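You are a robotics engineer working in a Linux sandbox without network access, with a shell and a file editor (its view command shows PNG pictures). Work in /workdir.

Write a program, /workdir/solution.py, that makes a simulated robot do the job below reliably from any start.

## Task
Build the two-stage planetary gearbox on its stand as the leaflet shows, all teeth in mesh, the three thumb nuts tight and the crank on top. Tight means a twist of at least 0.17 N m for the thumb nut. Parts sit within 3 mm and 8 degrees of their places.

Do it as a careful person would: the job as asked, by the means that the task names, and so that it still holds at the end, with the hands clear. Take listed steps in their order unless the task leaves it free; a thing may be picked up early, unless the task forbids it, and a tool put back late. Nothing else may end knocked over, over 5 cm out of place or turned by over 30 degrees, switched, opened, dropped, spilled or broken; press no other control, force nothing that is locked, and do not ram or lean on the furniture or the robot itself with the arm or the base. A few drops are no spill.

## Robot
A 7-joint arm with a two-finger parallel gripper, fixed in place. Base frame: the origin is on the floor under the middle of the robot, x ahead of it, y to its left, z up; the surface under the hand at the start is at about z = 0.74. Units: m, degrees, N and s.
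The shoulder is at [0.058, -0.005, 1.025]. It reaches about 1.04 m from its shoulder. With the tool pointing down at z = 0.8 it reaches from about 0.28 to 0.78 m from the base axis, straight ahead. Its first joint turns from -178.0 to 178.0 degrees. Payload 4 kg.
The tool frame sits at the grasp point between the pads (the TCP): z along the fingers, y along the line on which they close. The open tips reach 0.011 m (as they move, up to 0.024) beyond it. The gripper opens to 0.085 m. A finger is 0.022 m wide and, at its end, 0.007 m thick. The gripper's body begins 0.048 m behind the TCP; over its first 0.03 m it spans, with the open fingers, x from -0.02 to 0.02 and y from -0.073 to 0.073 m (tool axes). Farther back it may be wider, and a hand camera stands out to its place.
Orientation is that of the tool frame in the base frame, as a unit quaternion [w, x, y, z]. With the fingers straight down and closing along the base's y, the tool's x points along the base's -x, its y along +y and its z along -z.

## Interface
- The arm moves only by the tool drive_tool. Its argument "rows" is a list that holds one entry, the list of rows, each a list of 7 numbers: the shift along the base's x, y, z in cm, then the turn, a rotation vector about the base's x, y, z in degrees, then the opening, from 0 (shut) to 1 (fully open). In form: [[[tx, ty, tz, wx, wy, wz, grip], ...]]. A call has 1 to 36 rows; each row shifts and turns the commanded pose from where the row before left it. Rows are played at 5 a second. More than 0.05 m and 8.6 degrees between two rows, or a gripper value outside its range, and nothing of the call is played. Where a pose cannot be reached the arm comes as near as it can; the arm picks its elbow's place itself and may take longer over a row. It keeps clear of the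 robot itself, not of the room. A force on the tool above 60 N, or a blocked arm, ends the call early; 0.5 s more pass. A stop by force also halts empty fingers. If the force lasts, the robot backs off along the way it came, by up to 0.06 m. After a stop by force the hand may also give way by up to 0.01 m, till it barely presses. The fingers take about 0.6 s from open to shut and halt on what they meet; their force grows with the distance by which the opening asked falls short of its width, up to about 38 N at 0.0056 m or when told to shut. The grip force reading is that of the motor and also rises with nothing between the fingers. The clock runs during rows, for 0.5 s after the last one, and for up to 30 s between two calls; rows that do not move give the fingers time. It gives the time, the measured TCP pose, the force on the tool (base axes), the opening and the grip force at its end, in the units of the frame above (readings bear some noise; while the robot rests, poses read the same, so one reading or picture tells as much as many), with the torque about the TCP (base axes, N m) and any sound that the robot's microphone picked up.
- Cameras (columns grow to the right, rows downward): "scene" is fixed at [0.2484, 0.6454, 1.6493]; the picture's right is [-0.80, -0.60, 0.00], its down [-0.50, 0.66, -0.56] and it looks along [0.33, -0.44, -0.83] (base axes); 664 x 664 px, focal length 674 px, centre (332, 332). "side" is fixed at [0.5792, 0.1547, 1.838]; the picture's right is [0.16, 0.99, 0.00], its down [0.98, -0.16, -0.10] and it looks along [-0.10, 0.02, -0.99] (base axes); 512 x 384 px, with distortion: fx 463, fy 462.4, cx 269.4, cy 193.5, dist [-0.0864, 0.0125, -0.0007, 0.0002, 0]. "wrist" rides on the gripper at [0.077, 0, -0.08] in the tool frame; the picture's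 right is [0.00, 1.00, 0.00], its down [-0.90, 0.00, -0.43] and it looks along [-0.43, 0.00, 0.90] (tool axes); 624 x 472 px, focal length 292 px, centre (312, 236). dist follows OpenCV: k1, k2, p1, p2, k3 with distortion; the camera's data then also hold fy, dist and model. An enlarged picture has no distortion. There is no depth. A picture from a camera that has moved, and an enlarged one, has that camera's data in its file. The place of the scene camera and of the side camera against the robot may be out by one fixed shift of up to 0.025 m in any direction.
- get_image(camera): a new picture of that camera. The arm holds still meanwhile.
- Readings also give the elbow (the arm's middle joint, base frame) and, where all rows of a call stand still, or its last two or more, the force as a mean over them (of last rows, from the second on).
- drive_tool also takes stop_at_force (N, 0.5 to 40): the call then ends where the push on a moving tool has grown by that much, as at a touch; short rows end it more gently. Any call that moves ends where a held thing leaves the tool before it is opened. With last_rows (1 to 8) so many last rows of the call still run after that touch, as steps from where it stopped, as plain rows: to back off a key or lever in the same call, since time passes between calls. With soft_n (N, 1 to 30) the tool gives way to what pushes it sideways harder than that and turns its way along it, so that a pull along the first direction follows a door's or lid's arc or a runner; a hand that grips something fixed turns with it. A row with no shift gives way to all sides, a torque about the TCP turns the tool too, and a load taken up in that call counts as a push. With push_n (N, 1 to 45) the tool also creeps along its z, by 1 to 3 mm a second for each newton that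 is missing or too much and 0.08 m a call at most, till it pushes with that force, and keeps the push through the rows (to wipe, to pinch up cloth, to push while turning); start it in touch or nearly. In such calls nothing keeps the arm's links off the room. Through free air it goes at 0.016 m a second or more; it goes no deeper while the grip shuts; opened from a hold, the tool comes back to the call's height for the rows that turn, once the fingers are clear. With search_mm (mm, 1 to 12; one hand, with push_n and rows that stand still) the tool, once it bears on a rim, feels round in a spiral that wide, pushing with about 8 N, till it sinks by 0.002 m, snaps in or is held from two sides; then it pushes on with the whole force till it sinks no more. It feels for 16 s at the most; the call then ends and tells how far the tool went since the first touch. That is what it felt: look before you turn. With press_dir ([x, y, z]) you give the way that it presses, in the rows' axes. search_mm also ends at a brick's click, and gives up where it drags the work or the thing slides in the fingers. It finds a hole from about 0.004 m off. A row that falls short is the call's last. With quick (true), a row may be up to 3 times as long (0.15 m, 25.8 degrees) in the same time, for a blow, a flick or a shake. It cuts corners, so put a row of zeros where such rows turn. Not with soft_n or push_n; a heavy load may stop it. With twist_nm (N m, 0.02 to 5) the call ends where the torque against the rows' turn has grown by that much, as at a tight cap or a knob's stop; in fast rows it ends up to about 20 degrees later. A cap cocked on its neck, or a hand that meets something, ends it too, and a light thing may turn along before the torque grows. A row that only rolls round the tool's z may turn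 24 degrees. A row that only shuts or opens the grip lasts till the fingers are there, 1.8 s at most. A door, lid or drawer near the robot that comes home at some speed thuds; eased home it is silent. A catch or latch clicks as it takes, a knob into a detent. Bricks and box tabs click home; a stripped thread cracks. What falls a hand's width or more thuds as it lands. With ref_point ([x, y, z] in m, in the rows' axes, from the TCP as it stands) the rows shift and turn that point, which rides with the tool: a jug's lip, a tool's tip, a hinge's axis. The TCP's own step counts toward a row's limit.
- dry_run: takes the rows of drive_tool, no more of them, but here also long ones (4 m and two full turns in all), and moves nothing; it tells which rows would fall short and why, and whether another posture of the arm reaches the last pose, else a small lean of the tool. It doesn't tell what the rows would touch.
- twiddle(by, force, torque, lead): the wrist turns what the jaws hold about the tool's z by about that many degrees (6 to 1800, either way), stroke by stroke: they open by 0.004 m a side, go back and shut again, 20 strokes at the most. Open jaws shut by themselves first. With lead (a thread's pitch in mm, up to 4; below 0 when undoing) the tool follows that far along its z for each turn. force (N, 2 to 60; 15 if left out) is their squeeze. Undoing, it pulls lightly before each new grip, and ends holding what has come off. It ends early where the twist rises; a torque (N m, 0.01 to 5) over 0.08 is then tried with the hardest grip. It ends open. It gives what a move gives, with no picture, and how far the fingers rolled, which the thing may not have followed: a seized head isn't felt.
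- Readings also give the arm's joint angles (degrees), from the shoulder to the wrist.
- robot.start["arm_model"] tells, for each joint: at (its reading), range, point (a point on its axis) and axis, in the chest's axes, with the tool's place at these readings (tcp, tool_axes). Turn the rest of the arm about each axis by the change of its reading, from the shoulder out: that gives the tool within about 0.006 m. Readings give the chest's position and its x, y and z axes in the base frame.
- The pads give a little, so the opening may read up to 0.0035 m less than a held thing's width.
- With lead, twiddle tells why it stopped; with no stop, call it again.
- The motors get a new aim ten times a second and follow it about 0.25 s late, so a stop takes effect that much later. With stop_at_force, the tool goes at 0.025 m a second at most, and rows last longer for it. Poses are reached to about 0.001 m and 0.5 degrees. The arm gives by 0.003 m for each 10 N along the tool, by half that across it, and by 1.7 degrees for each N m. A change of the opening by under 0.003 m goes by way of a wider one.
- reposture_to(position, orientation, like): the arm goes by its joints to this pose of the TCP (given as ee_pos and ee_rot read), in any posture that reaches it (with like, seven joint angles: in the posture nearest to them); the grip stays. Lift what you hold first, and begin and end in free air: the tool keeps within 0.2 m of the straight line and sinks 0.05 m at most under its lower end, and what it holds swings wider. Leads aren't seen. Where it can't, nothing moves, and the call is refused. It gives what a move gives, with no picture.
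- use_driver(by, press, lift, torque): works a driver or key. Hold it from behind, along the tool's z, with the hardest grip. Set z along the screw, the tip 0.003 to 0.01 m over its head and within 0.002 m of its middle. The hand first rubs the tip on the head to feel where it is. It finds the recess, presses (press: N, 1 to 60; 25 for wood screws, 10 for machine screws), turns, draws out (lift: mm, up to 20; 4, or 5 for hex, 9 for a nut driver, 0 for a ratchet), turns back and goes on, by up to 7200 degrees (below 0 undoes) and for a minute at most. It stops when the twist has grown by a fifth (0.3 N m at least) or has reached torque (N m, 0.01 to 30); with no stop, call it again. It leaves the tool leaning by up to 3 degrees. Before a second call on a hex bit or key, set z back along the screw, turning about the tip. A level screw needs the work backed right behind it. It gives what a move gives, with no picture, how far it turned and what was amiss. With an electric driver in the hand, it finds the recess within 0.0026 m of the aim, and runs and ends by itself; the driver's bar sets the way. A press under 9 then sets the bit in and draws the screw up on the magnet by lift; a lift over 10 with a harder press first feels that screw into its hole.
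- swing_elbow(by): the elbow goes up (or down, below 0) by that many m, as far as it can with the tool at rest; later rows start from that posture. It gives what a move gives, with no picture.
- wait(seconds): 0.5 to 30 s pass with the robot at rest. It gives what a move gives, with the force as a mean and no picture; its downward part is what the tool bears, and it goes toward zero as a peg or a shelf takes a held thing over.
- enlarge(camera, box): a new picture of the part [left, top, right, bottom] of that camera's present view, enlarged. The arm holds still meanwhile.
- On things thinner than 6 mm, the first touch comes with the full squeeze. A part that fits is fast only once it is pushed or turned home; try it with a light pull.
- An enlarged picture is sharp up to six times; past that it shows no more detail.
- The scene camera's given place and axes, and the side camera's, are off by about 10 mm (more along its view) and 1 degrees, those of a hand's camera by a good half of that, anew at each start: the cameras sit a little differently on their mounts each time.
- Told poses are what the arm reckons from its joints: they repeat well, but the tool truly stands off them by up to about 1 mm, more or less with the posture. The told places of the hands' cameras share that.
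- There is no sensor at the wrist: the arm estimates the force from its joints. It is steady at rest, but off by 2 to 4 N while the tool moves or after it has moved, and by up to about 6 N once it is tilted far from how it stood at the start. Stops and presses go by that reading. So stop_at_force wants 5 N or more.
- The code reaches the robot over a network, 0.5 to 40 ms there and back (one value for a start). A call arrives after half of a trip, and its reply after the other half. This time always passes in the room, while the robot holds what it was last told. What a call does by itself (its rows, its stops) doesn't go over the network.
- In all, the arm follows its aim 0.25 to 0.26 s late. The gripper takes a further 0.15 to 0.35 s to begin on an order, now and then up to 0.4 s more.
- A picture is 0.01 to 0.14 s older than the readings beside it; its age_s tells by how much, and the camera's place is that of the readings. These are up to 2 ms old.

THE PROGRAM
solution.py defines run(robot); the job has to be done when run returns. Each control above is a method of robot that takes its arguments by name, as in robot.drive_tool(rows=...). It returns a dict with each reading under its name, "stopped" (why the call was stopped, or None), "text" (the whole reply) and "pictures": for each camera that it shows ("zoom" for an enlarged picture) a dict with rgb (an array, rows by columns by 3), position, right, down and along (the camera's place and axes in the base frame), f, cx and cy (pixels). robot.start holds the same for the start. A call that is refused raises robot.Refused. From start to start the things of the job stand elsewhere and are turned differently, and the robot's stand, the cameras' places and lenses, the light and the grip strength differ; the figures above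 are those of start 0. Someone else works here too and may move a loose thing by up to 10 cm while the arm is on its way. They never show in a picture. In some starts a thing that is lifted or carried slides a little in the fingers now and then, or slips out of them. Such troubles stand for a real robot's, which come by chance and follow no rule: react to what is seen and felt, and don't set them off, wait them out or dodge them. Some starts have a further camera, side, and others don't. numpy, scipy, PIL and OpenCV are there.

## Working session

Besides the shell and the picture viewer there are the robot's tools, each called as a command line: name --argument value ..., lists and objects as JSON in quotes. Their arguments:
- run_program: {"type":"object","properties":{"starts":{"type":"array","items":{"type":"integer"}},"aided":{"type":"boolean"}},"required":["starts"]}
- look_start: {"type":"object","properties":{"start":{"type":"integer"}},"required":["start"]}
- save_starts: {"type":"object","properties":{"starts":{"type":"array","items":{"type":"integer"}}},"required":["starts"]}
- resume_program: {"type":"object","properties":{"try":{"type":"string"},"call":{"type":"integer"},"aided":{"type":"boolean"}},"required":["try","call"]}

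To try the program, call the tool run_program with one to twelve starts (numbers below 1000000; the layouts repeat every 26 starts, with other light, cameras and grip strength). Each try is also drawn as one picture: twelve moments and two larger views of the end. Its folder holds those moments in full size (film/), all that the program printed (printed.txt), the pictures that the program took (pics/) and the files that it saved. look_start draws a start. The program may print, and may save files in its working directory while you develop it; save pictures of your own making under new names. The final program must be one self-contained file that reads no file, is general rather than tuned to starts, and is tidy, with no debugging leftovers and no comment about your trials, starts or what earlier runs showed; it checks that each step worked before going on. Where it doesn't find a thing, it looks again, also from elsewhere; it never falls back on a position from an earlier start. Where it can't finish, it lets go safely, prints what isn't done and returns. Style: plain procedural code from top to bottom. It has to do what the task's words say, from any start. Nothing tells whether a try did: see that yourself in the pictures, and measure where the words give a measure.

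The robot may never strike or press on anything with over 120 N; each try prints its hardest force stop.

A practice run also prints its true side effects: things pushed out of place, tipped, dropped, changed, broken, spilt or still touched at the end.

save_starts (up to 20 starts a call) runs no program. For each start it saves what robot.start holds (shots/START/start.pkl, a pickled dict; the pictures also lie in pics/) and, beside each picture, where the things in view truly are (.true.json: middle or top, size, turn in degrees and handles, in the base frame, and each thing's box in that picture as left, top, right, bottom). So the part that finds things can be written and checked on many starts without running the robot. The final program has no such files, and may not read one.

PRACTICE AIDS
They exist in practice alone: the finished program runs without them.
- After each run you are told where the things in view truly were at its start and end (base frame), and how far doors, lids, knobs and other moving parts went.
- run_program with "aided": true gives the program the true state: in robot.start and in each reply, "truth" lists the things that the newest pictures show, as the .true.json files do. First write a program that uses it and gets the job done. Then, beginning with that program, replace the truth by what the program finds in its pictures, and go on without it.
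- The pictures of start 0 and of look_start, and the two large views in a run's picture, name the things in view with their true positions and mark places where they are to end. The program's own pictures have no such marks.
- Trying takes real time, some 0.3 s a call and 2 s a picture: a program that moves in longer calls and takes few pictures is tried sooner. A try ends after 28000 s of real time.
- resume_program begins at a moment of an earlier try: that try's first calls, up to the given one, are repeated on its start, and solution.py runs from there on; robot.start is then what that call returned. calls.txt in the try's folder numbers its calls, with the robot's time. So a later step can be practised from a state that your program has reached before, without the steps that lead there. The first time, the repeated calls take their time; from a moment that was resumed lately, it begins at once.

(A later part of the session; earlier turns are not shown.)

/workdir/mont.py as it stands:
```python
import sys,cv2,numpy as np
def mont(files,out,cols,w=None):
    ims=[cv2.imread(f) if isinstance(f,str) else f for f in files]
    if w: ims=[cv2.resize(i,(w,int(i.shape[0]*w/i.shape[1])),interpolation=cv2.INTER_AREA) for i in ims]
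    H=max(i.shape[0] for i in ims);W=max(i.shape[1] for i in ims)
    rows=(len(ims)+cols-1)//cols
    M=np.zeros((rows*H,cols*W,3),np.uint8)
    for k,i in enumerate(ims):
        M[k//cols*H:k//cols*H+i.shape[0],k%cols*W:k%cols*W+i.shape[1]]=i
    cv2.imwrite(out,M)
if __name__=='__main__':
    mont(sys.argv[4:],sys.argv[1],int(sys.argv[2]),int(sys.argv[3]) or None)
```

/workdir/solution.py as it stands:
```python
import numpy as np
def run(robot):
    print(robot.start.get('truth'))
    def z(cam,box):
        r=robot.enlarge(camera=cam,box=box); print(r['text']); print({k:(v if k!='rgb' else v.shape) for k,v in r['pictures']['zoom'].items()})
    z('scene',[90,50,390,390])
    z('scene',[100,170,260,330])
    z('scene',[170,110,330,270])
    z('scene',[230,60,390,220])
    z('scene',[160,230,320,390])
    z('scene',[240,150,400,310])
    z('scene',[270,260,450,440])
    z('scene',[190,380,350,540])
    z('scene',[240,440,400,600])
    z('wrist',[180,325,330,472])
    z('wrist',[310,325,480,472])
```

View /workdir/tmp/a.png

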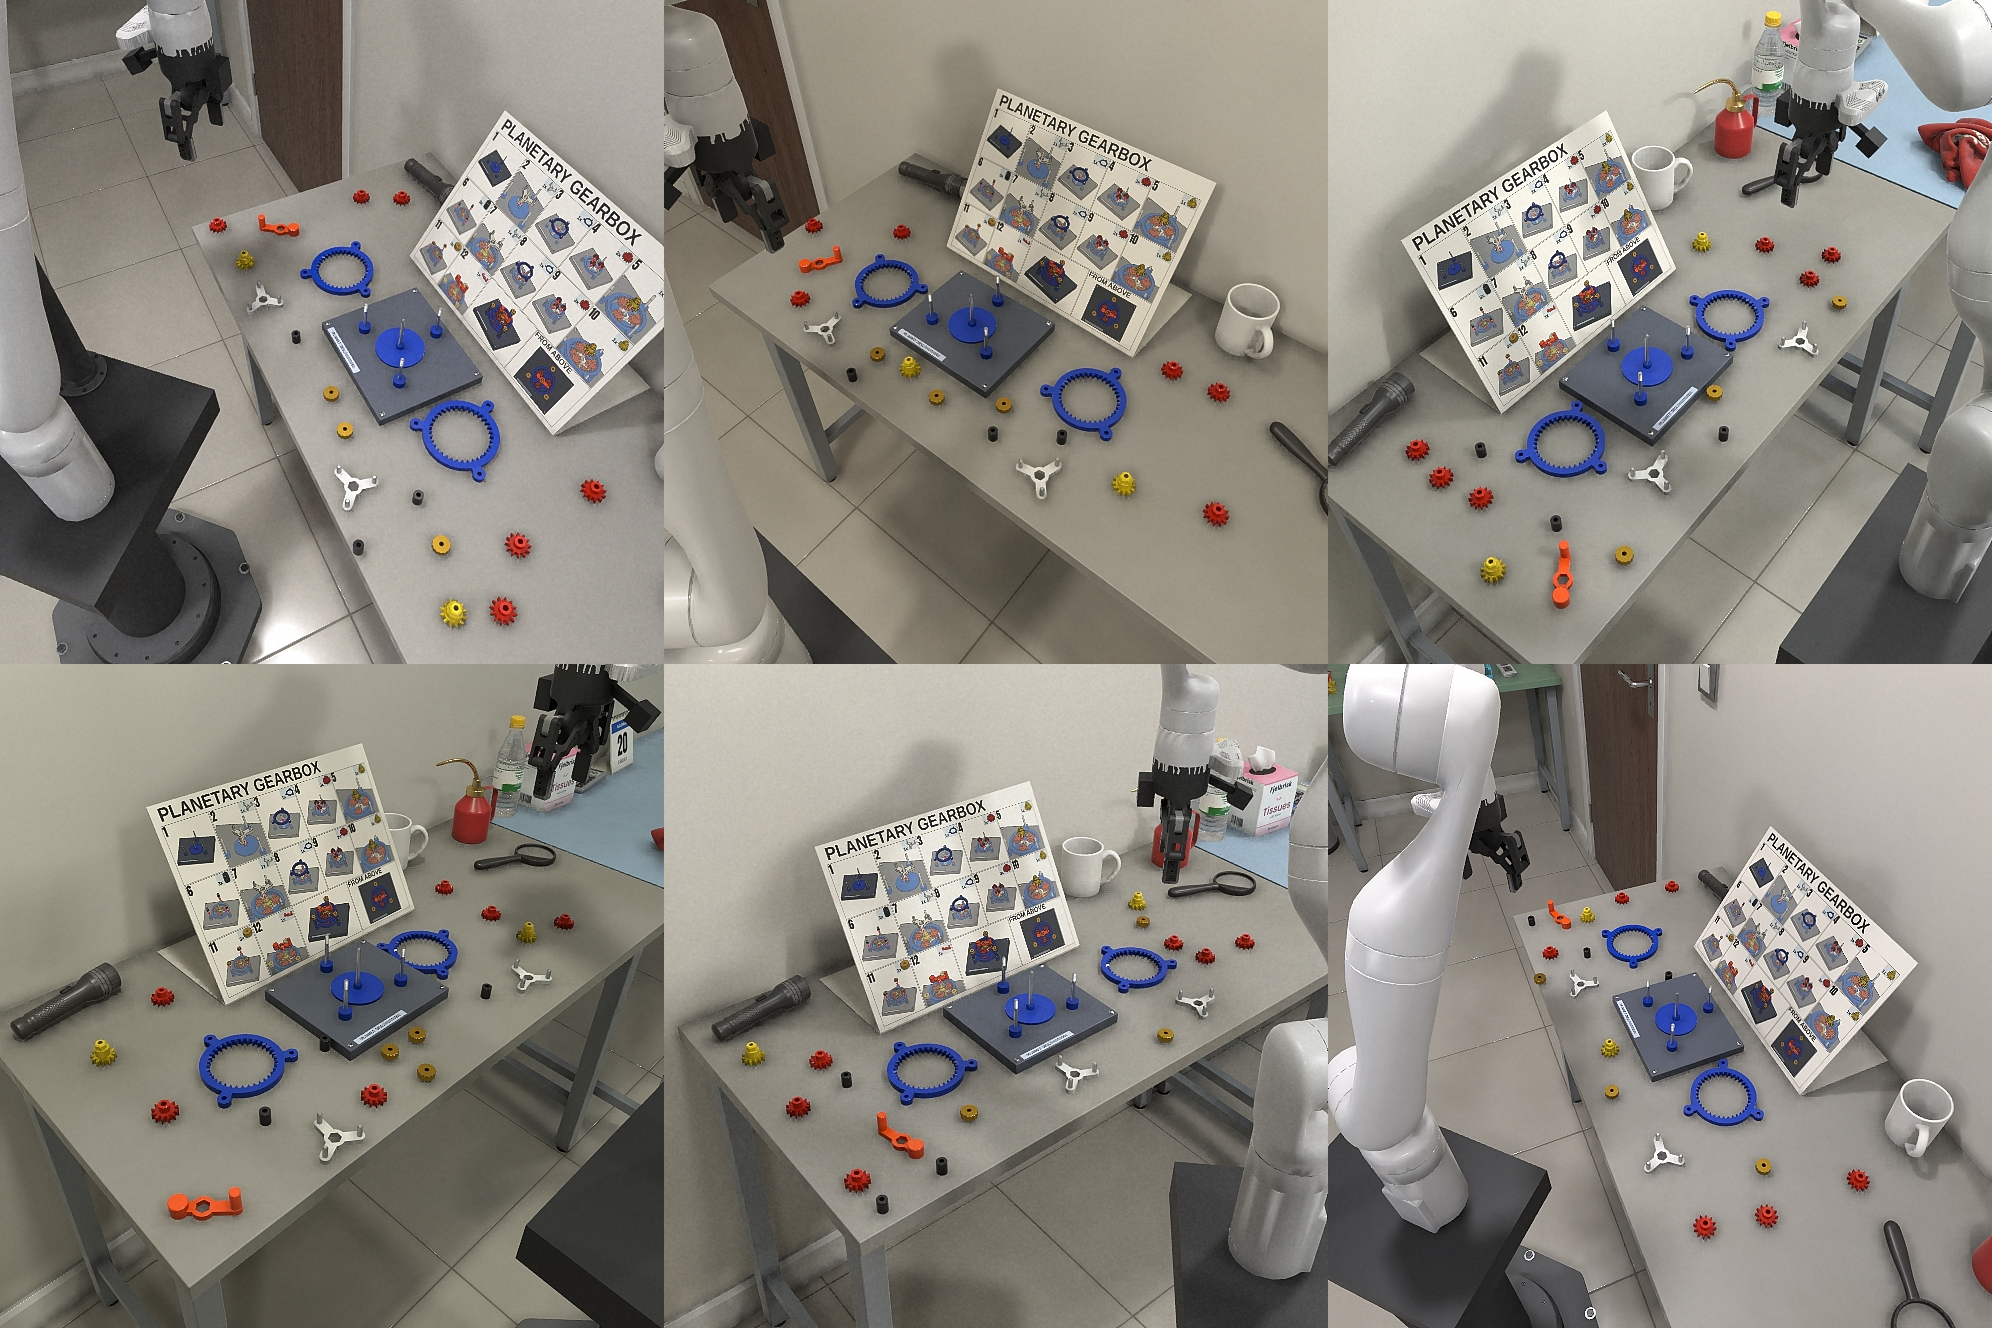

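View /workdir/tmp/c.png

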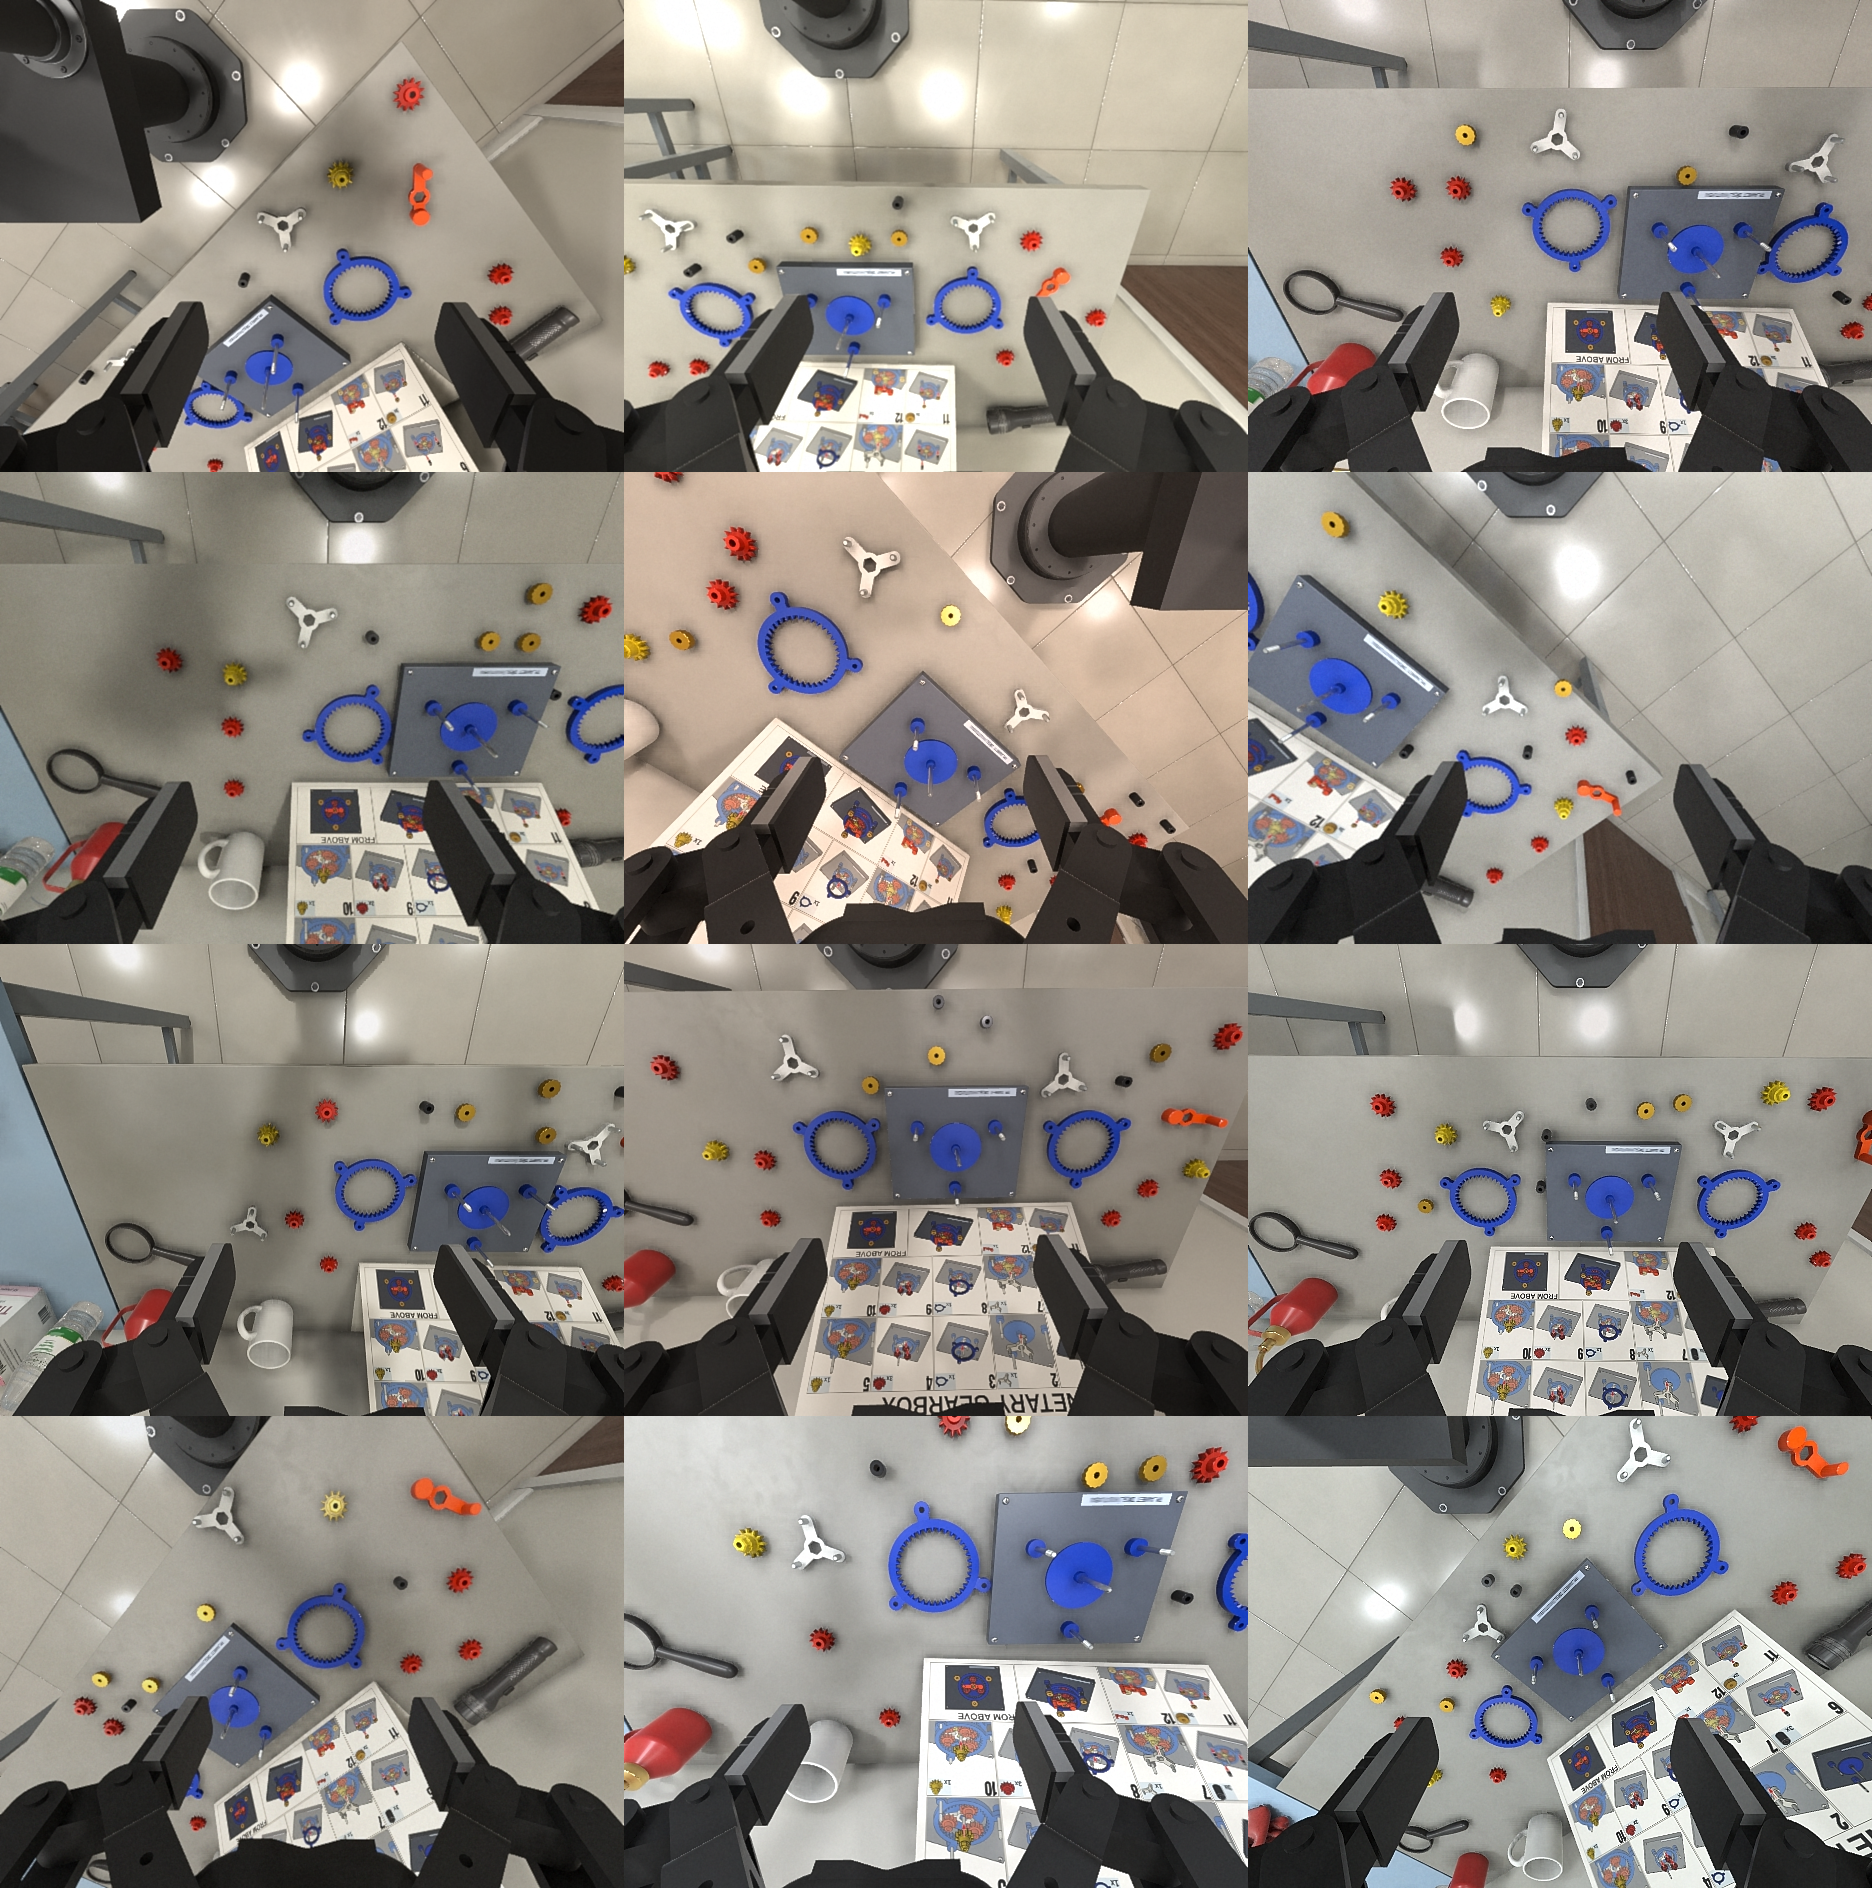

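```bash
cd /workdir; python3 -c "
import pickle,json,numpy as np
from scipy.spatial.transform import Rotation as Ro
np.set_printoptions(precision=4,suppress=True,linewidth=200)
for s in range(13):
    d=pickle.load(open(f'shots/{s}/start.pkl','rb'))
    q=d['ee_rot'];R=Ro.from_quat([*q[1:],q[0]]).as_matrix();p=np.array(d['ee_pos'])
    w=d['pictures']['wrist']
    print(s,R.T@(w['position']-p),R.T@w['right'],R.T@w['along'],w['f'],w['cx'],w['cy'],list(w.keys())[7:], {k:(v['f'],v['rgb'].shape, v.get('dist')) for k,v in d['pictures'].items() if k!='wrist'})
for s in range(13):
    T=json.load(open(f'shots/{s}/pics/000_scene.true.json'))['things']
    print(s,sorted([round(float(np.hypot(*t['centre'][:2])),2) for t in T]))
"
```

```text
0 [ 0.0777  0.0006 -0.0796] [ 0.0005  1.     -0.0003] [-0.4293  0.0004  0.9032] 292.1 312.0 236.0 ['age_s', 'rgb'] {'scene': (673.8, (664, 664, 3), None), 'side': (463.0, (384, 512, 3), array([-0.0864,  0.0125, -0.0007,  0.0002,  0.    ]))}
1 [ 0.0767 -0.0009 -0.0796] [0.     1.     0.0019] [-0.4305 -0.0017  0.9026] 292.1 312.0 236.0 ['age_s', 'rgb'] {'scene': (630.2, (664, 664, 3), None), 'side': (453.0, (384, 512, 3), array([-0.0864,  0.0125, -0.0007,  0.0002,  0.    ]))}
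2 [ 0.0758 -0.0008 -0.0794] [-0.0013  1.      0.0004] [-0.4305 -0.001   0.9026] 292.1 312.0 236.0 ['age_s', 'rgb'] {'scene': (667.0, (664, 664, 3), None), 'side': (372.8, (384, 512, 3), array([-0.0864,  0.0125, -0.0007,  0.0002,  0.    ]))}
3 [ 0.0757  0.0004 -0.0794] [-0.0005  1.      0.0014] [-0.4296 -0.0014  0.9031] 292.1 312.0 236.0 ['age_s', 'rgb'] {'scene': (884.0, (664, 664, 3), None), 'side': (419.2, (384, 512, 3), array([-0.0864,  0.0125, -0.0007,  0.0002,  0.    ]))}
4 [ 0.0759 -0.0003 -0.0793] [0.0008 1.     0.    ] [-0.4307  0.0003  0.9025] 292.1 312.0 236.0 ['age_s', 'rgb'] {'scene': (689.2, (664, 664, 3), None), 'side': (351.2, (384, 512, 3), array([-0.0864,  0.0125, -0.0007,  0.0002,  0.    ]))}
5 [ 0.0782  0.0001 -0.0795] [0.0002 1.     0.0007] [-0.4293 -0.0006  0.9032] 292.1 312.0 236.0 ['age_s', 'rgb'] {'scene': (912.2, (664, 664, 3), None), 'side': (478.1, (384, 512, 3), array([-0.0864,  0.0125, -0.0007,  0.0002,  0.    ]))}
6 [ 0.0777  0.0007 -0.0795] [-0.0011  1.     -0.    ] [-0.4317 -0.0005  0.902 ] 292.1 312.0 236.0 ['age_s', 'rgb'] {'scene': (580.9, (664, 664, 3), None), 'side': (336.6, (384, 512, 3), array([-0.0864,  0.0125, -0.0007,  0.0002,  0.    ]))}
7 [ 0.0761 -0.0003 -0.0797] [-0.0008  1.      0.0025] [-0.4304 -0.0025  0.9027] 292.1 312.0 236.0 ['age_s', 'rgb'] {'scene': (713.0, (664, 664, 3), None), 'side': (439.8, (384, 512, 3), array([-0.0864,  0.0125, -0.0007,  0.0002,  0.    ]))}
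8 [ 0.0758 -0.0002 -0.0798] [0.0015 1.     0.0021] [-0.4289 -0.0012  0.9034] 292.1 312.0 236.0 ['age_s', 'rgb'] {'scene': (885.5, (664, 664, 3), None), 'side': (489.7, (384, 512, 3), array([-0.0864,  0.0125, -0.0007,  0.0002,  0.    ]))}
9 [ 0.0775 -0.0005 -0.0796] [-0.0009  1.      0.0005] [-0.4294 -0.0009  0.9031] 292.1 312.0 236.0 ['age_s', 'rgb'] {'scene': (602.6, (664, 664, 3), None), 'side': (474.6, (384, 512, 3), array([-0.0864,  0.0125, -0.0007,  0.0002,  0.    ]))}
10 [ 0.0767 -0.0014 -0.0795] [-0.0004  1.      0.0008] [-0.4308 -0.0008  0.9024] 292.1 312.0 236.0 ['age_s', 'rgb'] {'scene': (912.2, (664, 664, 3), None), 'side': (348.2, (384, 512, 3), array([-0.0864,  0.0125, -0.0007,  0.0002,  0.    ]))}
11 [ 0.0772  0.001  -0.0795] [0.001 1.    0.001] [-0.4316 -0.0005  0.9021] 292.1 312.0 236.0 ['age_s', 'rgb'] {'scene': (661.4, (664, 664, 3), None), 'side': (417.0, (384, 512, 3), array([-0.0864,  0.0125, -0.0007,  0.0002,  0.    ]))}
12 [ 0.0785  0.0004 -0.0794] [0.0001 1.     0.0012] [-0.4306 -0.0011  0.9025] 292.1 312.0 236.0 ['age_s', 'rgb'] {'scene': (691.3, (664, 664, 3), None), 'side': (350.7, (384, 512, 3), array([-0.0864,  0.0125, -0.0007,  0.0002,  0.    ]))}
0 [0.41, 0.45, 0.54, 0.57, 0.58, 0.59, 0.6, 0.62, 0.68, 0.7, 0.71, 0.72, 0.76, 0.86, 0.86, 0.89]
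1 [0.43, 0.43, 0.44, 0.46, 0.49, 0.53, 0.56, 0.59, 0.6, 0.6, 0.61, 0.65, 0.67, 0.77, 0.78, 0.82]
2 [0.48, 0.48, 0.49, 0.53, 0.54, 0.56, 0.59, 0.64, 0.65, 0.66, 0.7, 0.76, 0.76, 0.79, 0.85, 0.86]
3 [0.4, 0.45, 0.46, 0.54, 0.56, 0.58, 0.59, 0.6, 0.63, 0.66, 0.67, 0.7, 0.71, 0.74, 0.75, 0.79]
4 [0.44, 0.44, 0.45, 0.48, 0.55, 0.55, 0.57, 0.57, 0.58, 0.61, 0.64, 0.64, 0.7, 0.75, 0.81, 0.82]
5 [0.42, 0.47, 0.5, 0.53, 0.54, 0.57, 0.6, 0.63, 0.64, 0.67, 0.68, 0.69, 0.7, 0.73, 0.83, 0.83]
6 [0.38, 0.43, 0.43, 0.52, 0.53, 0.55, 0.61, 0.63, 0.65, 0.67, 0.71, 0.71, 0.73, 0.75, 0.84, 0.93]
7 [0.46, 0.48, 0.5, 0.61, 0.61, 0.64, 0.65, 0.65, 0.67, 0.7, 0.74, 0.75, 0.78, 0.8, 0.91, 0.98]
8 [0.35, 0.39, 0.4, 0.47, 0.52, 0.53, 0.56, 0.56, 0.59, 0.65, 0.66, 0.67, 0.72, 0.79, 0.81, 0.81]
9 [0.46, 0.51, 0.52, 0.52, 0.56, 0.56, 0.57, 0.57, 0.61, 0.66, 0.67, 0.68, 0.69, 0.78, 0.79, 0.87]
10 [0.33, 0.42, 0.52, 0.55, 0.55, 0.57, 0.58, 0.61, 0.62, 0.62, 0.66, 0.71, 0.74, 0.83, 0.84, 0.87]
11 [0.37, 0.4, 0.48, 0.49, 0.49, 0.52, 0.56, 0.61, 0.62, 0.69, 0.71, 0.74, 0.74, 0.79, 0.82, 0.84]
12 [0.39, 0.4, 0.43, 0.45, 0.47, 0.49, 0.51, 0.58, 0.58, 0.58, 0.63, 0.67, 0.71, 0.74, 0.76, 0.81]
```

```bash
cd /workdir; cat > base.py <<'E'
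import numpy as np, cv2, pickle, time
from scipy.spatial.transform import Rotation as Ro
np.set_printoptions(precision=4,suppress=True,linewidth=200)
S={}
def pose(r):
    q=r['ee_rot']; return np.array(r['ee_pos']), Ro.from_quat([*q[1:],q[0]]).as_matrix()
def Rz(a): return Ro.from_euler('z',a,degrees=True).as_matrix()
def Ry(a): return Ro.from_euler('y',a,degrees=True).as_matrix()
DOWN=np.diag([-1.,1,-1])
def ori(yaw,tilt=0): return Rz(yaw)@Ry(-tilt)@DOWN
def init(robot):
    S['robot']=robot;S['r']=robot.start;S['grip']=1.0;S['n']=0;S['log']=[]
def go(p,R=None,grip=None,step=0.04,astep=8,hold=0,**kw):
    p0,R0=pose(S['r'])
    if R is None:R=R0
    if grip is not None:S['grip']=grip
    d=np.array(p)-p0;w=Ro.from_matrix(R@R0.T).as_rotvec(degrees=True)
    n=int(max(1,np.ceil(np.linalg.norm(d)/step),np.ceil(np.linalg.norm(w)/astep)))
    rows=[[*(d*100/n),*(w/n),S['grip']]]*n+[[0]*6+[S['grip']]]*hold
    for i in range(0,len(rows),36):
        r=S['robot'].drive_tool(rows=[[list(map(float,x)) for x in rows[i:i+36]]],**kw);S['r']=r
        if r['stopped']:print('STOP',r['stopped']);break
    p1,R1=pose(r)
    print('go',np.array(p),'err mm',(p1-p)*1000,'deg',Ro.from_matrix(R1@R.T).as_rotvec(degrees=True),'F',r['contact_force'],'w',r['width'],'t',r['time_s'],list(r.get('pictures',{}).keys()))
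    return r
def snap(name,box=None,cam='wrist'):
    r=S['robot'].enlarge(camera=cam,box=box) if box else S['robot'].get_image(camera=cam)
    pic=r['pictures']['zoom' if box else cam]
    pic=dict(pic);pic['ee_pos']=S['r']['ee_pos'];pic['ee_rot']=S['r']['ee_rot'];pic['joints']=S['r']['joint angles'];pic['width']=S['r']['width']
    cv2.imwrite(name+'.png',pic['rgb'][:,:,::-1]);
    pickle.dump({k:v for k,v in pic.items() if k!='rgb'},open(name+'.pkl','wb'))
    return pic
def project(pic,P):
    d=np.array(P)-pic['position'];z=d@pic['along']
    return np.array([pic['cx']+pic['f']*(d@pic['right'])/z,pic['cy']+pic['f']*(d@pic['down'])/z]).T
CAM=np.array([0.077,0,-0.08])
def aim(target,dist,yaw,tilt,up=0):
    # put the camera at dist from the target, the target 'up' degrees above the picture's middle
    R=ori(yaw,tilt);a=np.radians(25.5-up)
    return np.array(target)-R@(CAM+dist*np.array([-np.sin(a),0,np.cos(a)])),R
def zoom_at(name,P,size):
    p,R=pose(S['r']);c=R.T@(np.array(P)-p)-CAM
    al=np.array([-0.43,0,0.903]);dn=np.array([-0.903,0,-0.43])
    z=c@al;u=312+292*c[1]/z;v=236+292*(c@dn)/z;h=292*size/z/2
    return snap(name,[int(max(0,u-h*624/472)),int(max(0,v-h)),int(min(624,u+h*624/472)),int(min(472,v+h))])
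E
cat > e1.py <<'E'
def run(robot):
    init(robot)
    r=go([0.45,0.17,1.08],ori(0,0))
    print(r['text']); print(r.keys())
    r=go([0.55,0.17,1.06],ori(0,15))
    pic=snap('leaf')
    for i,(a,b) in enumerate([(0,0),(1,0),(2,0),(0,1),(1,1),(2,1)]):
        snap(f'leaf{i}',[130+a*110,120+b*110,130+a*110+150,120+b*110+114])
    go([0.45,0.17,1.0],ori(0,0))
    for k,(yaw,tilt) in enumerate([(0,0),(60,0),(-60,0),(0,30),(50,30)]):
        T=[0.59,0.175,0.79]
        go(*aim(T,0.22,yaw,tilt,10),hold=3)
        snap(f'st{k}')
        zoom_at(f'stz{k}',T,0.16)
E
cat base.py e1.py > solution.py
```

```text
(no output)
```

run_program --starts '[0]'

```text
start 0: the program ran to its end; ended at 19 s after 25 calls; force stops 0; side effects: none; picture: runs/003_start0/film.png
truly, at the start (base frame, m): planet gear middle [0.752, 0.423, 0.75], turned 27.0 degrees; planet gear middle [0.648, 0.568, 0.75], turned -42.0 degrees; planet gear middle [0.715, 0.522, 0.75], turned -15.0 degrees; planet carrier middle [0.41, 0.347, 0.752], turned -123.0 degrees; sun gear middle [0.583, 0.486, 0.755], turned 174.0 degrees; ring gear middle [0.602, 0.372, 0.745], turned -99.0 degrees; planet gear middle [0.677, -0.183, 0.75], turned 79.0 degrees; planet gear middle [0.521, -0.264, 0.75], turned 128.0 degrees; planet gear middle [0.712, -0.111, 0.75], turned 61.0 degrees; planet carrier middle [0.449, -0.048, 0.752], turned 11.0 degrees; sun gear middle [0.38, -0.152, 0.755], turned 46.0 degrees; ring gear middle [0.588, -0.044, 0.745], turned -87.0 degrees; spacer middle [0.485, 0.291, 0.75], turned 9.0 degrees; spacer middle [0.492, 0.377, 0.75], turned 100.0 degrees; spacer middle [0.594, 0.057, 0.75], turned 35.0 degrees; crank middle [0.446, 0.513, 0.757],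 turned -155.0 degrees
truly, at the end (base frame, m): planet gear middle [0.752, 0.423, 0.75], turned 27.0 degrees; planet gear middle [0.648, 0.568, 0.75], turned -42.0 degrees; planet gear middle [0.715, 0.522, 0.75], turned -15.0 degrees; planet carrier middle [0.41, 0.347, 0.752], turned -123.0 degrees; sun gear middle [0.583, 0.486, 0.755], turned 174.0 degrees; ring gear middle [0.602, 0.372, 0.745], turned -99.0 degrees; planet gear middle [0.677, -0.183, 0.75], turned 79.0 degrees; planet gear middle [0.521, -0.264, 0.75], turned 128.0 degrees; planet gear middle [0.712, -0.111, 0.75], turned 61.0 degrees; planet carrier middle [0.449, -0.048, 0.752], turned 11.0 degrees; sun gear middle [0.38, -0.152, 0.755], turned 46.0 degrees; ring gear middle [0.588, -0.044, 0.745], turned -87.0 degrees; spacer middle [0.485, 0.291, 0.75], turned 9.0 degrees; spacer middle [0.492, 0.377, 0.75], turned 100.0 degrees; spacer middle [0.594, 0.057, 0.75], turned 35.0 degrees; crank middle [0.446, 0.513, 0.757], turned -155.0 degrees
go [0.45 0.17 1.08] err mm [ 0.1  0.  -0.3] deg [-0.1146  0.1146  0.1146] F [3.0, -0.7, 1.0] w 0.0851 t 1.0 []
time_s: 1.0
ee_pos: [0.4501, 0.17, 1.0797]
ee_rot: [-0.001, -0.001, 1.0, -0.001]
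contact_force: [3.0, -0.7, 1.0]
ft_torque: [-0.06, 0.33, -0.04]
width: 0.0851
gripper_force: 0.0
joint angles: [-12.8, 24.4, -56.1, 80.3, 20.1, 85.9, 137.8]
elbow: [0.2232, -0.0449, 1.4101]
joints allow a turn about the tool's z of: [330.0, -70.0]
chest position: [-0.0, -0.0, 1.0248]
chest axes: [[1.0, 0.0, 0.0], [0.0, 1.0, 0.0], [0.0, 0.0, 1.0]]
dict_keys(['stopped', 'text', 'time_s', 'ee_pos', 'ee_rot', 'contact_force', 'ft_torque', 'width', 'gripper_force', 'joint angles', 'elbow', "joints allow a turn about the tool's z of", 'chest position', 'chest axes', 'pictures'])
go [0.55 0.17 1.06] err mm [-0.1  0.6  0.1] deg [0.     0.1816 0.    ] F [0.0, -0.9, 0.7] w 0.0851 t 2.1 []
go [0.45 0.17 1.  ] err mm [-0.2 -0.5  0.3] deg [ 0.2292 -0.8021 -0.1146] F [2.8, -0.9, 1.9] w 0.0851 t 3.5 []
go [0.6082 0.175  0.922 ] err mm [ 0.5924 -0.2    -0.3987] deg [-0.1146  0.573   0.    ] F [3.1, -0.8, 1.5] w 0.0851 t 5.6 []
go [0.5991 0.1908 0.922 ] err mm [ 0.0962 -0.9682 -0.4987] deg [ 0.2559  0.0154 -2.2026] F [1.6, 0.1, 3.1] w 0.0851 t 8.8 []
go [0.5991 0.1592 0.922 ] err mm [ 0.3962  0.8682 -0.4987] deg [-0.1412  0.2138  0.4108] F [2.5, -0.3, 3.1] w 0.0851 t 12.9 []
go [0.5398 0.175  0.9134] err mm [-0.1689  0.8     0.482 ] deg [ 0.1997  0.0929 -0.3024] F [3.6, 0.8, 1.5] w 0.0851 t 15.9 []
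go [0.5577 0.1365 0.9134] err mm [ 0.188  -0.1207 -0.318 ] deg [-0.1075  0.0055  0.1956] F [1.1, -0.7, -0.1] w 0.0851 t 18.6 []
```

```bash
cd /workdir; ls runs/ runs/003*; cat runs/003*/printed.txt
```

```text
runs/:
002_start0
003_start0

runs/003_start0:
calls.txt
film
film.png
leaf.pkl
leaf.png
leaf0.pkl
leaf0.png
leaf1.pkl
leaf1.png
leaf2.pkl
leaf2.png
leaf3.pkl
leaf3.png
leaf4.pkl
leaf4.png
leaf5.pkl
leaf5.png
pics
printed.txt
solution.py
st0.pkl
st0.png
st1.pkl
st1.png
st2.pkl
st2.png
st3.pkl
st3.png
st4.pkl
st4.png
stz0.pkl
stz0.png
stz1.pkl
stz1.png
stz2.pkl
stz2.png
stz3.pkl
stz3.png
stz4.pkl
stz4.png
go [0.45 0.17 1.08] err mm [ 0.1  0.  -0.3] deg [-0.1146  0.1146  0.1146] F [3.0, -0.7, 1.0] w 0.0851 t 1.0 []
time_s: 1.0
ee_pos: [0.4501, 0.17, 1.0797]
ee_rot: [-0.001, -0.001, 1.0, -0.001]
contact_force: [3.0, -0.7, 1.0]
ft_torque: [-0.06, 0.33, -0.04]
width: 0.0851
gripper_force: 0.0
joint angles: [-12.8, 24.4, -56.1, 80.3, 20.1, 85.9, 137.8]
elbow: [0.2232, -0.0449, 1.4101]
joints allow a turn about the tool's z of: [330.0, -70.0]
chest position: [-0.0, -0.0, 1.0248]
chest axes: [[1.0, 0.0, 0.0], [0.0, 1.0, 0.0], [0.0, 0.0, 1.0]]
dict_keys(['stopped', 'text', 'time_s', 'ee_pos', 'ee_rot', 'contact_force', 'ft_torque', 'width', 'gripper_force', 'joint angles', 'elbow', "joints allow a turn about the tool's z of", 'chest position', 'chest axes', 'pictures'])
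go [0.55 0.17 1.06] err mm [-0.1  0.6  0.1] deg [0.     0.1816 0.    ] F [0.0, -0.9, 0.7] w 0.0851 t 2.1 []
go [0.45 0.17 1.  ] err mm [-0.2 -0.5  0.3] deg [ 0.2292 -0.8021 -0.1146] F [2.8, -0.9, 1.9] w 0.0851 t 3.5 []
go [0.6082 0.175  0.922 ] err mm [ 0.5924 -0.2    -0.3987] deg [-0.1146  0.573   0.    ] F [3.1, -0.8, 1.5] w 0.0851 t 5.6 []
go [0.5991 0.1908 0.922 ] err mm [ 0.0962 -0.9682 -0.4987] deg [ 0.2559  0.0154 -2.2026] F [1.6, 0.1, 3.1] w 0.0851 t 8.8 []
go [0.5991 0.1592 0.922 ] err mm [ 0.3962  0.8682 -0.4987] deg [-0.1412  0.2138  0.4108] F [2.5, -0.3, 3.1] w 0.0851 t 12.9 []
go [0.5398 0.175  0.9134] err mm [-0.1689  0.8     0.482 ] deg [ 0.1997  0.0929 -0.3024] F [3.6, 0.8, 1.5] w 0.0851 t 15.9 []
go [0.5577 0.1365 0.9134] err mm [ 0.188  -0.1207 -0.318 ] deg [-0.1075  0.0055  0.1956] F [1.1, -0.7, -0.1] w 0.0851 t 18.6 []
```

```bash
cd /workdir/runs/003_start0; python3 ../../mont.py ../../tmp/a.png 3 0 leaf[0-5].png;  python3 ../../mont.py ../../tmp/b.png 3 0 st0.png stz[0-4].png; python3 -c "
import cv2
a=cv2.imread('../../tmp/a.png');cv2.imwrite('../../tmp/a.png',a[::-1,::-1])"
```

```text
(no output)
```

View /workdir/tmp/a.png

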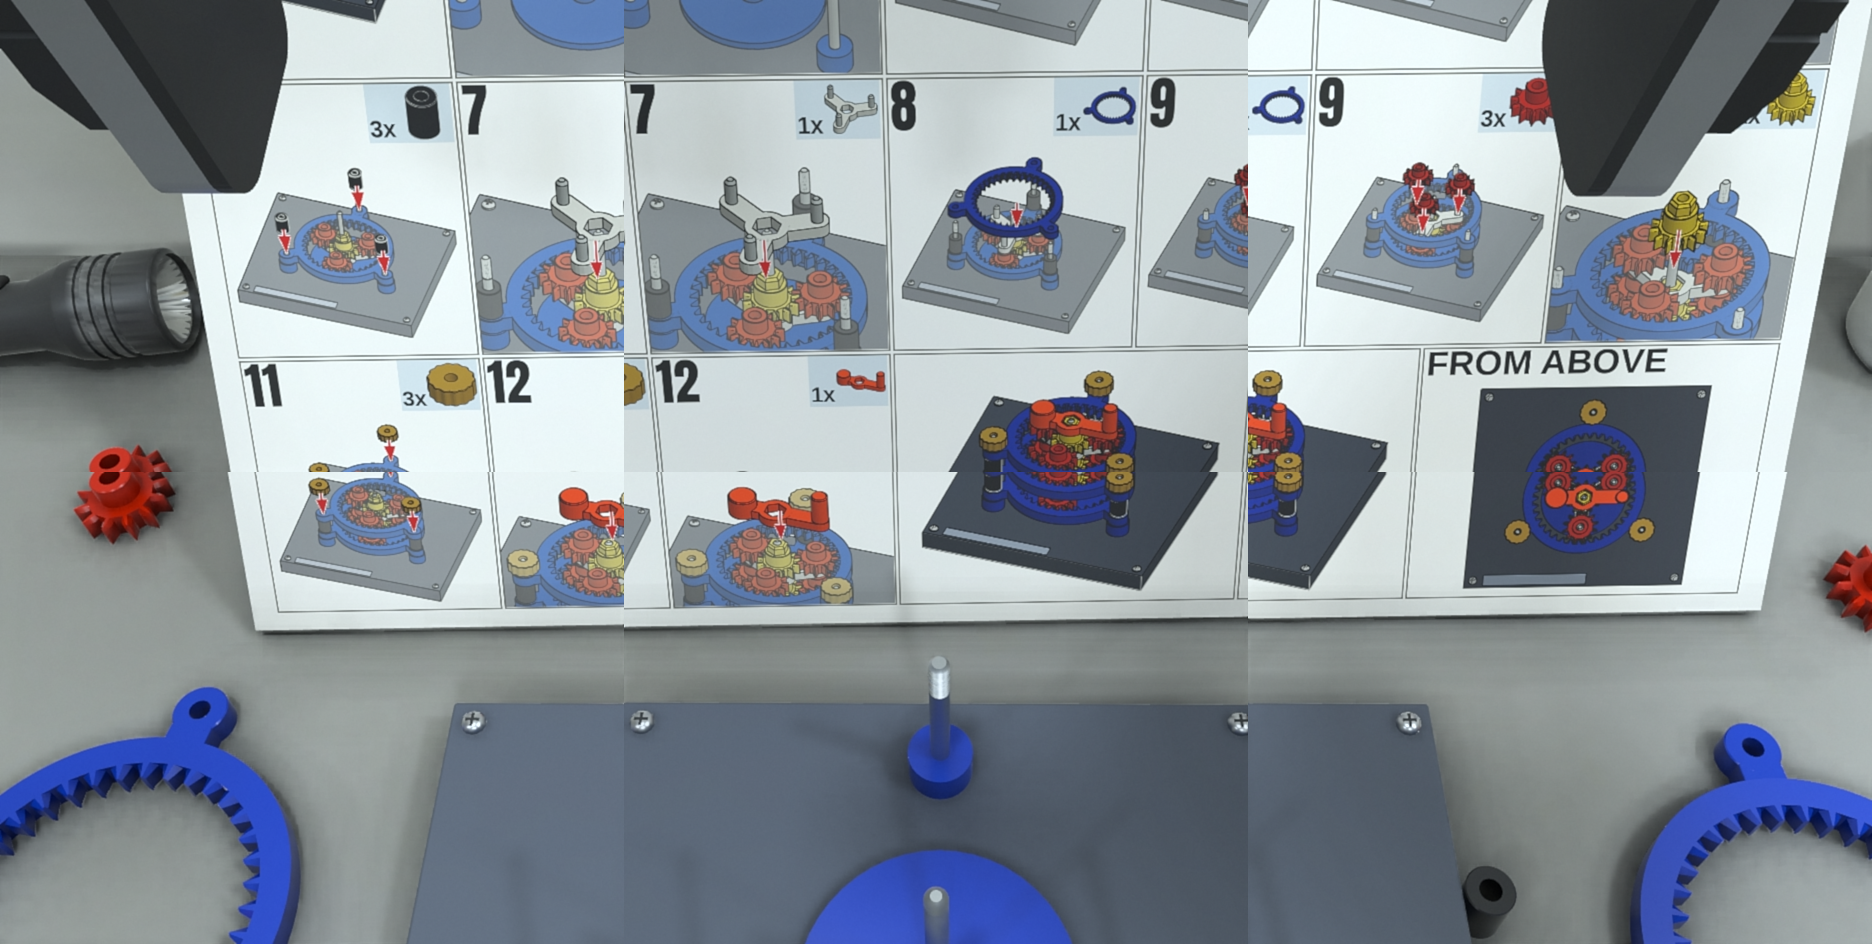

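View /workdir/tmp/b.png

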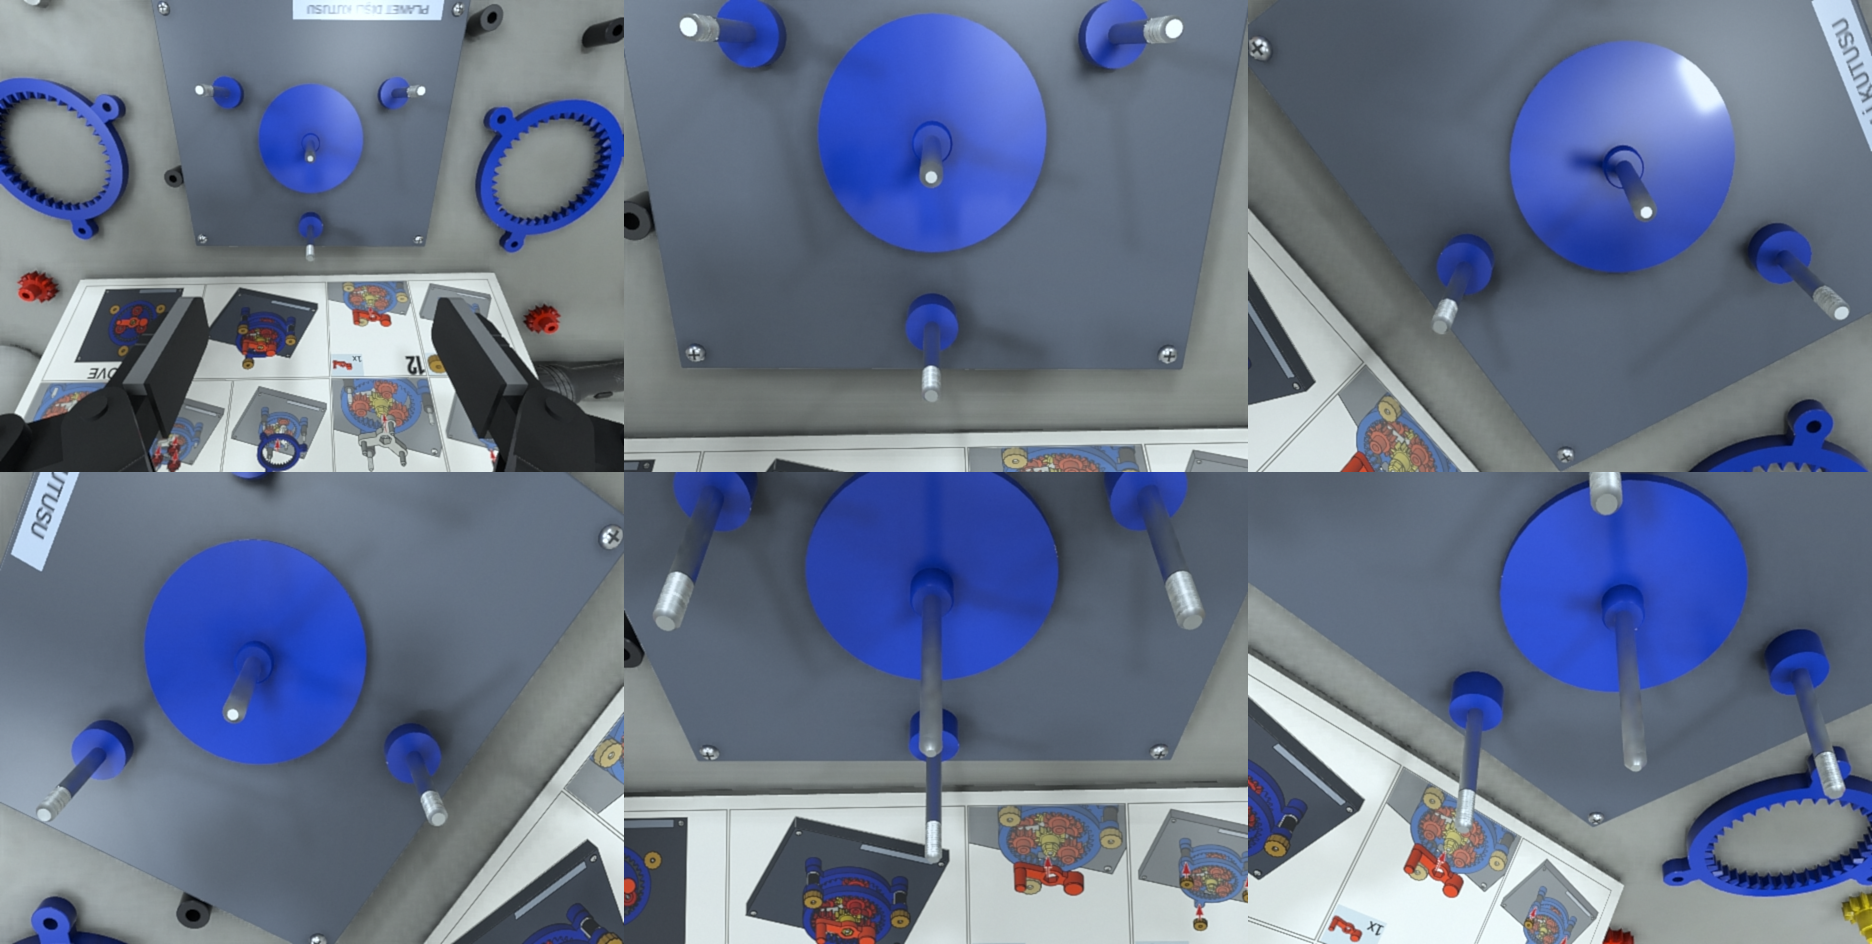

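```bash
cd /workdir; cat >> base.py <<'E'
def goy(p,yaw,tilt=0,hold=2,**kw):
    # by way of unwrapped yaw
    y0=S.get('yaw',0)
    p0,_=pose(S['r']);n=int(np.ceil(abs(yaw-y0)/100+1e-6));t0=S.get('tilt',0)
    for i in range(1,n+1):
        r=go(p0+(np.array(p)-p0)*i/n,ori(y0+(yaw-y0)*i/n,t0+(tilt-t0)*i/n),hold=hold if i==n else 0,**kw)
    S['yaw']=yaw;S['tilt']=tilt
    print('   j',r['joint angles'],r['elbow'],r.get("joints allow a turn about the tool's z of"))
    return r
def view(name,T,dist,yaw,tilt,up,size):
    p,R=aim(T,dist,yaw,tilt,up);goy(p,yaw,tilt)
    return zoom_at(name,T,size)
E
cat > e2.py <<'E'
def run(robot):
    init(robot)
    w=robot.start['pictures']['wrist']
    d=w['along']+w['right']*(117-312)/w['f']+w['down']*(193-236)/w['f'];nut=w['position']+d*(0.75-w['position'][2])/d[2]
    print('nut',nut)
    T=[0.59,0.175,0.77]
    for k,(yaw,tilt,dist,up) in enumerate([(0,0,0.25,10),(-40,0,0.22,10),(-90,0,0.22,10),(-90,0,0.3,15),(-90,25,0.24,10),(-90,-20,0.24,5),(-135,0,0.25,15),(-180,0,0.26,15),(-225,0,0.25,15),(-270,0,0.22,10),(-270,25,0.24,10),(-270,-20,0.24,5),(-315,0,0.22,10)]):
        view(f'cal{k}',T,dist,yaw,tilt,up,0.19)
    goy([0.5,0.2,0.95],-90)
    pic=snap('scene',cam='scene');u=project(pic,[0.5,0.2,1.05]);snap('g0',[int(u[0]-90),int(u[1]-90),int(u[0]+90),int(u[1]+90)],'scene')
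    goy([0.5,0.2,0.95],-135,grip=0.2);snap('g1',[int(u[0]-90),int(u[1]-90),int(u[0]+90),int(u[1]+90)],'scene')
    goy([0.5,0.2,0.95],-45,grip=1);snap('g2',[int(u[0]-90),int(u[1]-90),int(u[0]+90),int(u[1]+90)],'scene')
    for n,T,size,az in [('crank',[0.446,0.513,0.755],0.09,45),('spacer',[0.492,0.377,0.75],0.04,30),('ring',[0.588,-0.044,0.745],0.15,0),('carrier',[0.449,-0.048,0.75],0.08,0),('planet',[0.521,-0.264,0.75],0.045,-30),('nut',nut,0.04,-15),('sun',[0.38,-0.152,0.755],0.05,-20)]:
        goy([T[0],T[1],0.9],az-90)
        view(n+'0',T,0.16,az-90,0,25,size)
        view(n+'1',T,0.16,az-90,0,-5,size)
        view(n+'2',T,0.17,az-90,30,-5,size)
        goy([T[0],T[1],0.87],az-90)
        view(n+'3',T,0.17,az-200,0,-5,size)
    goy([0.5,-0.1,0.9],-90)
    for i in range(6):
        r=robot.drive_tool(rows=[[[0.02,0,0,0,0,0.1,1]]]);pic=robot.enlarge(camera='wrist',box=[0,0,100,100])['pictures']['zoom'];print(r['ee_pos'],r['ee_rot'],pic['position'],pic['right'],r['contact_force'])
    for i in range(3):
        r=robot.wait(seconds=0.5);print(r['ee_pos'],r['ee_rot'],r['contact_force'])
    for i in range(6):
        r=robot.drive_tool(rows=[[[-0.02,0,0,0,0,-0.1,1]]]);print(r['ee_pos'],r['ee_rot'],r['contact_force'])
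    print(robot.dry_run(rows=[[[40,0,-10,0,0,0,1]]]))
E
cat base.py e2.py > solution.py
```

```text
(no output)
```

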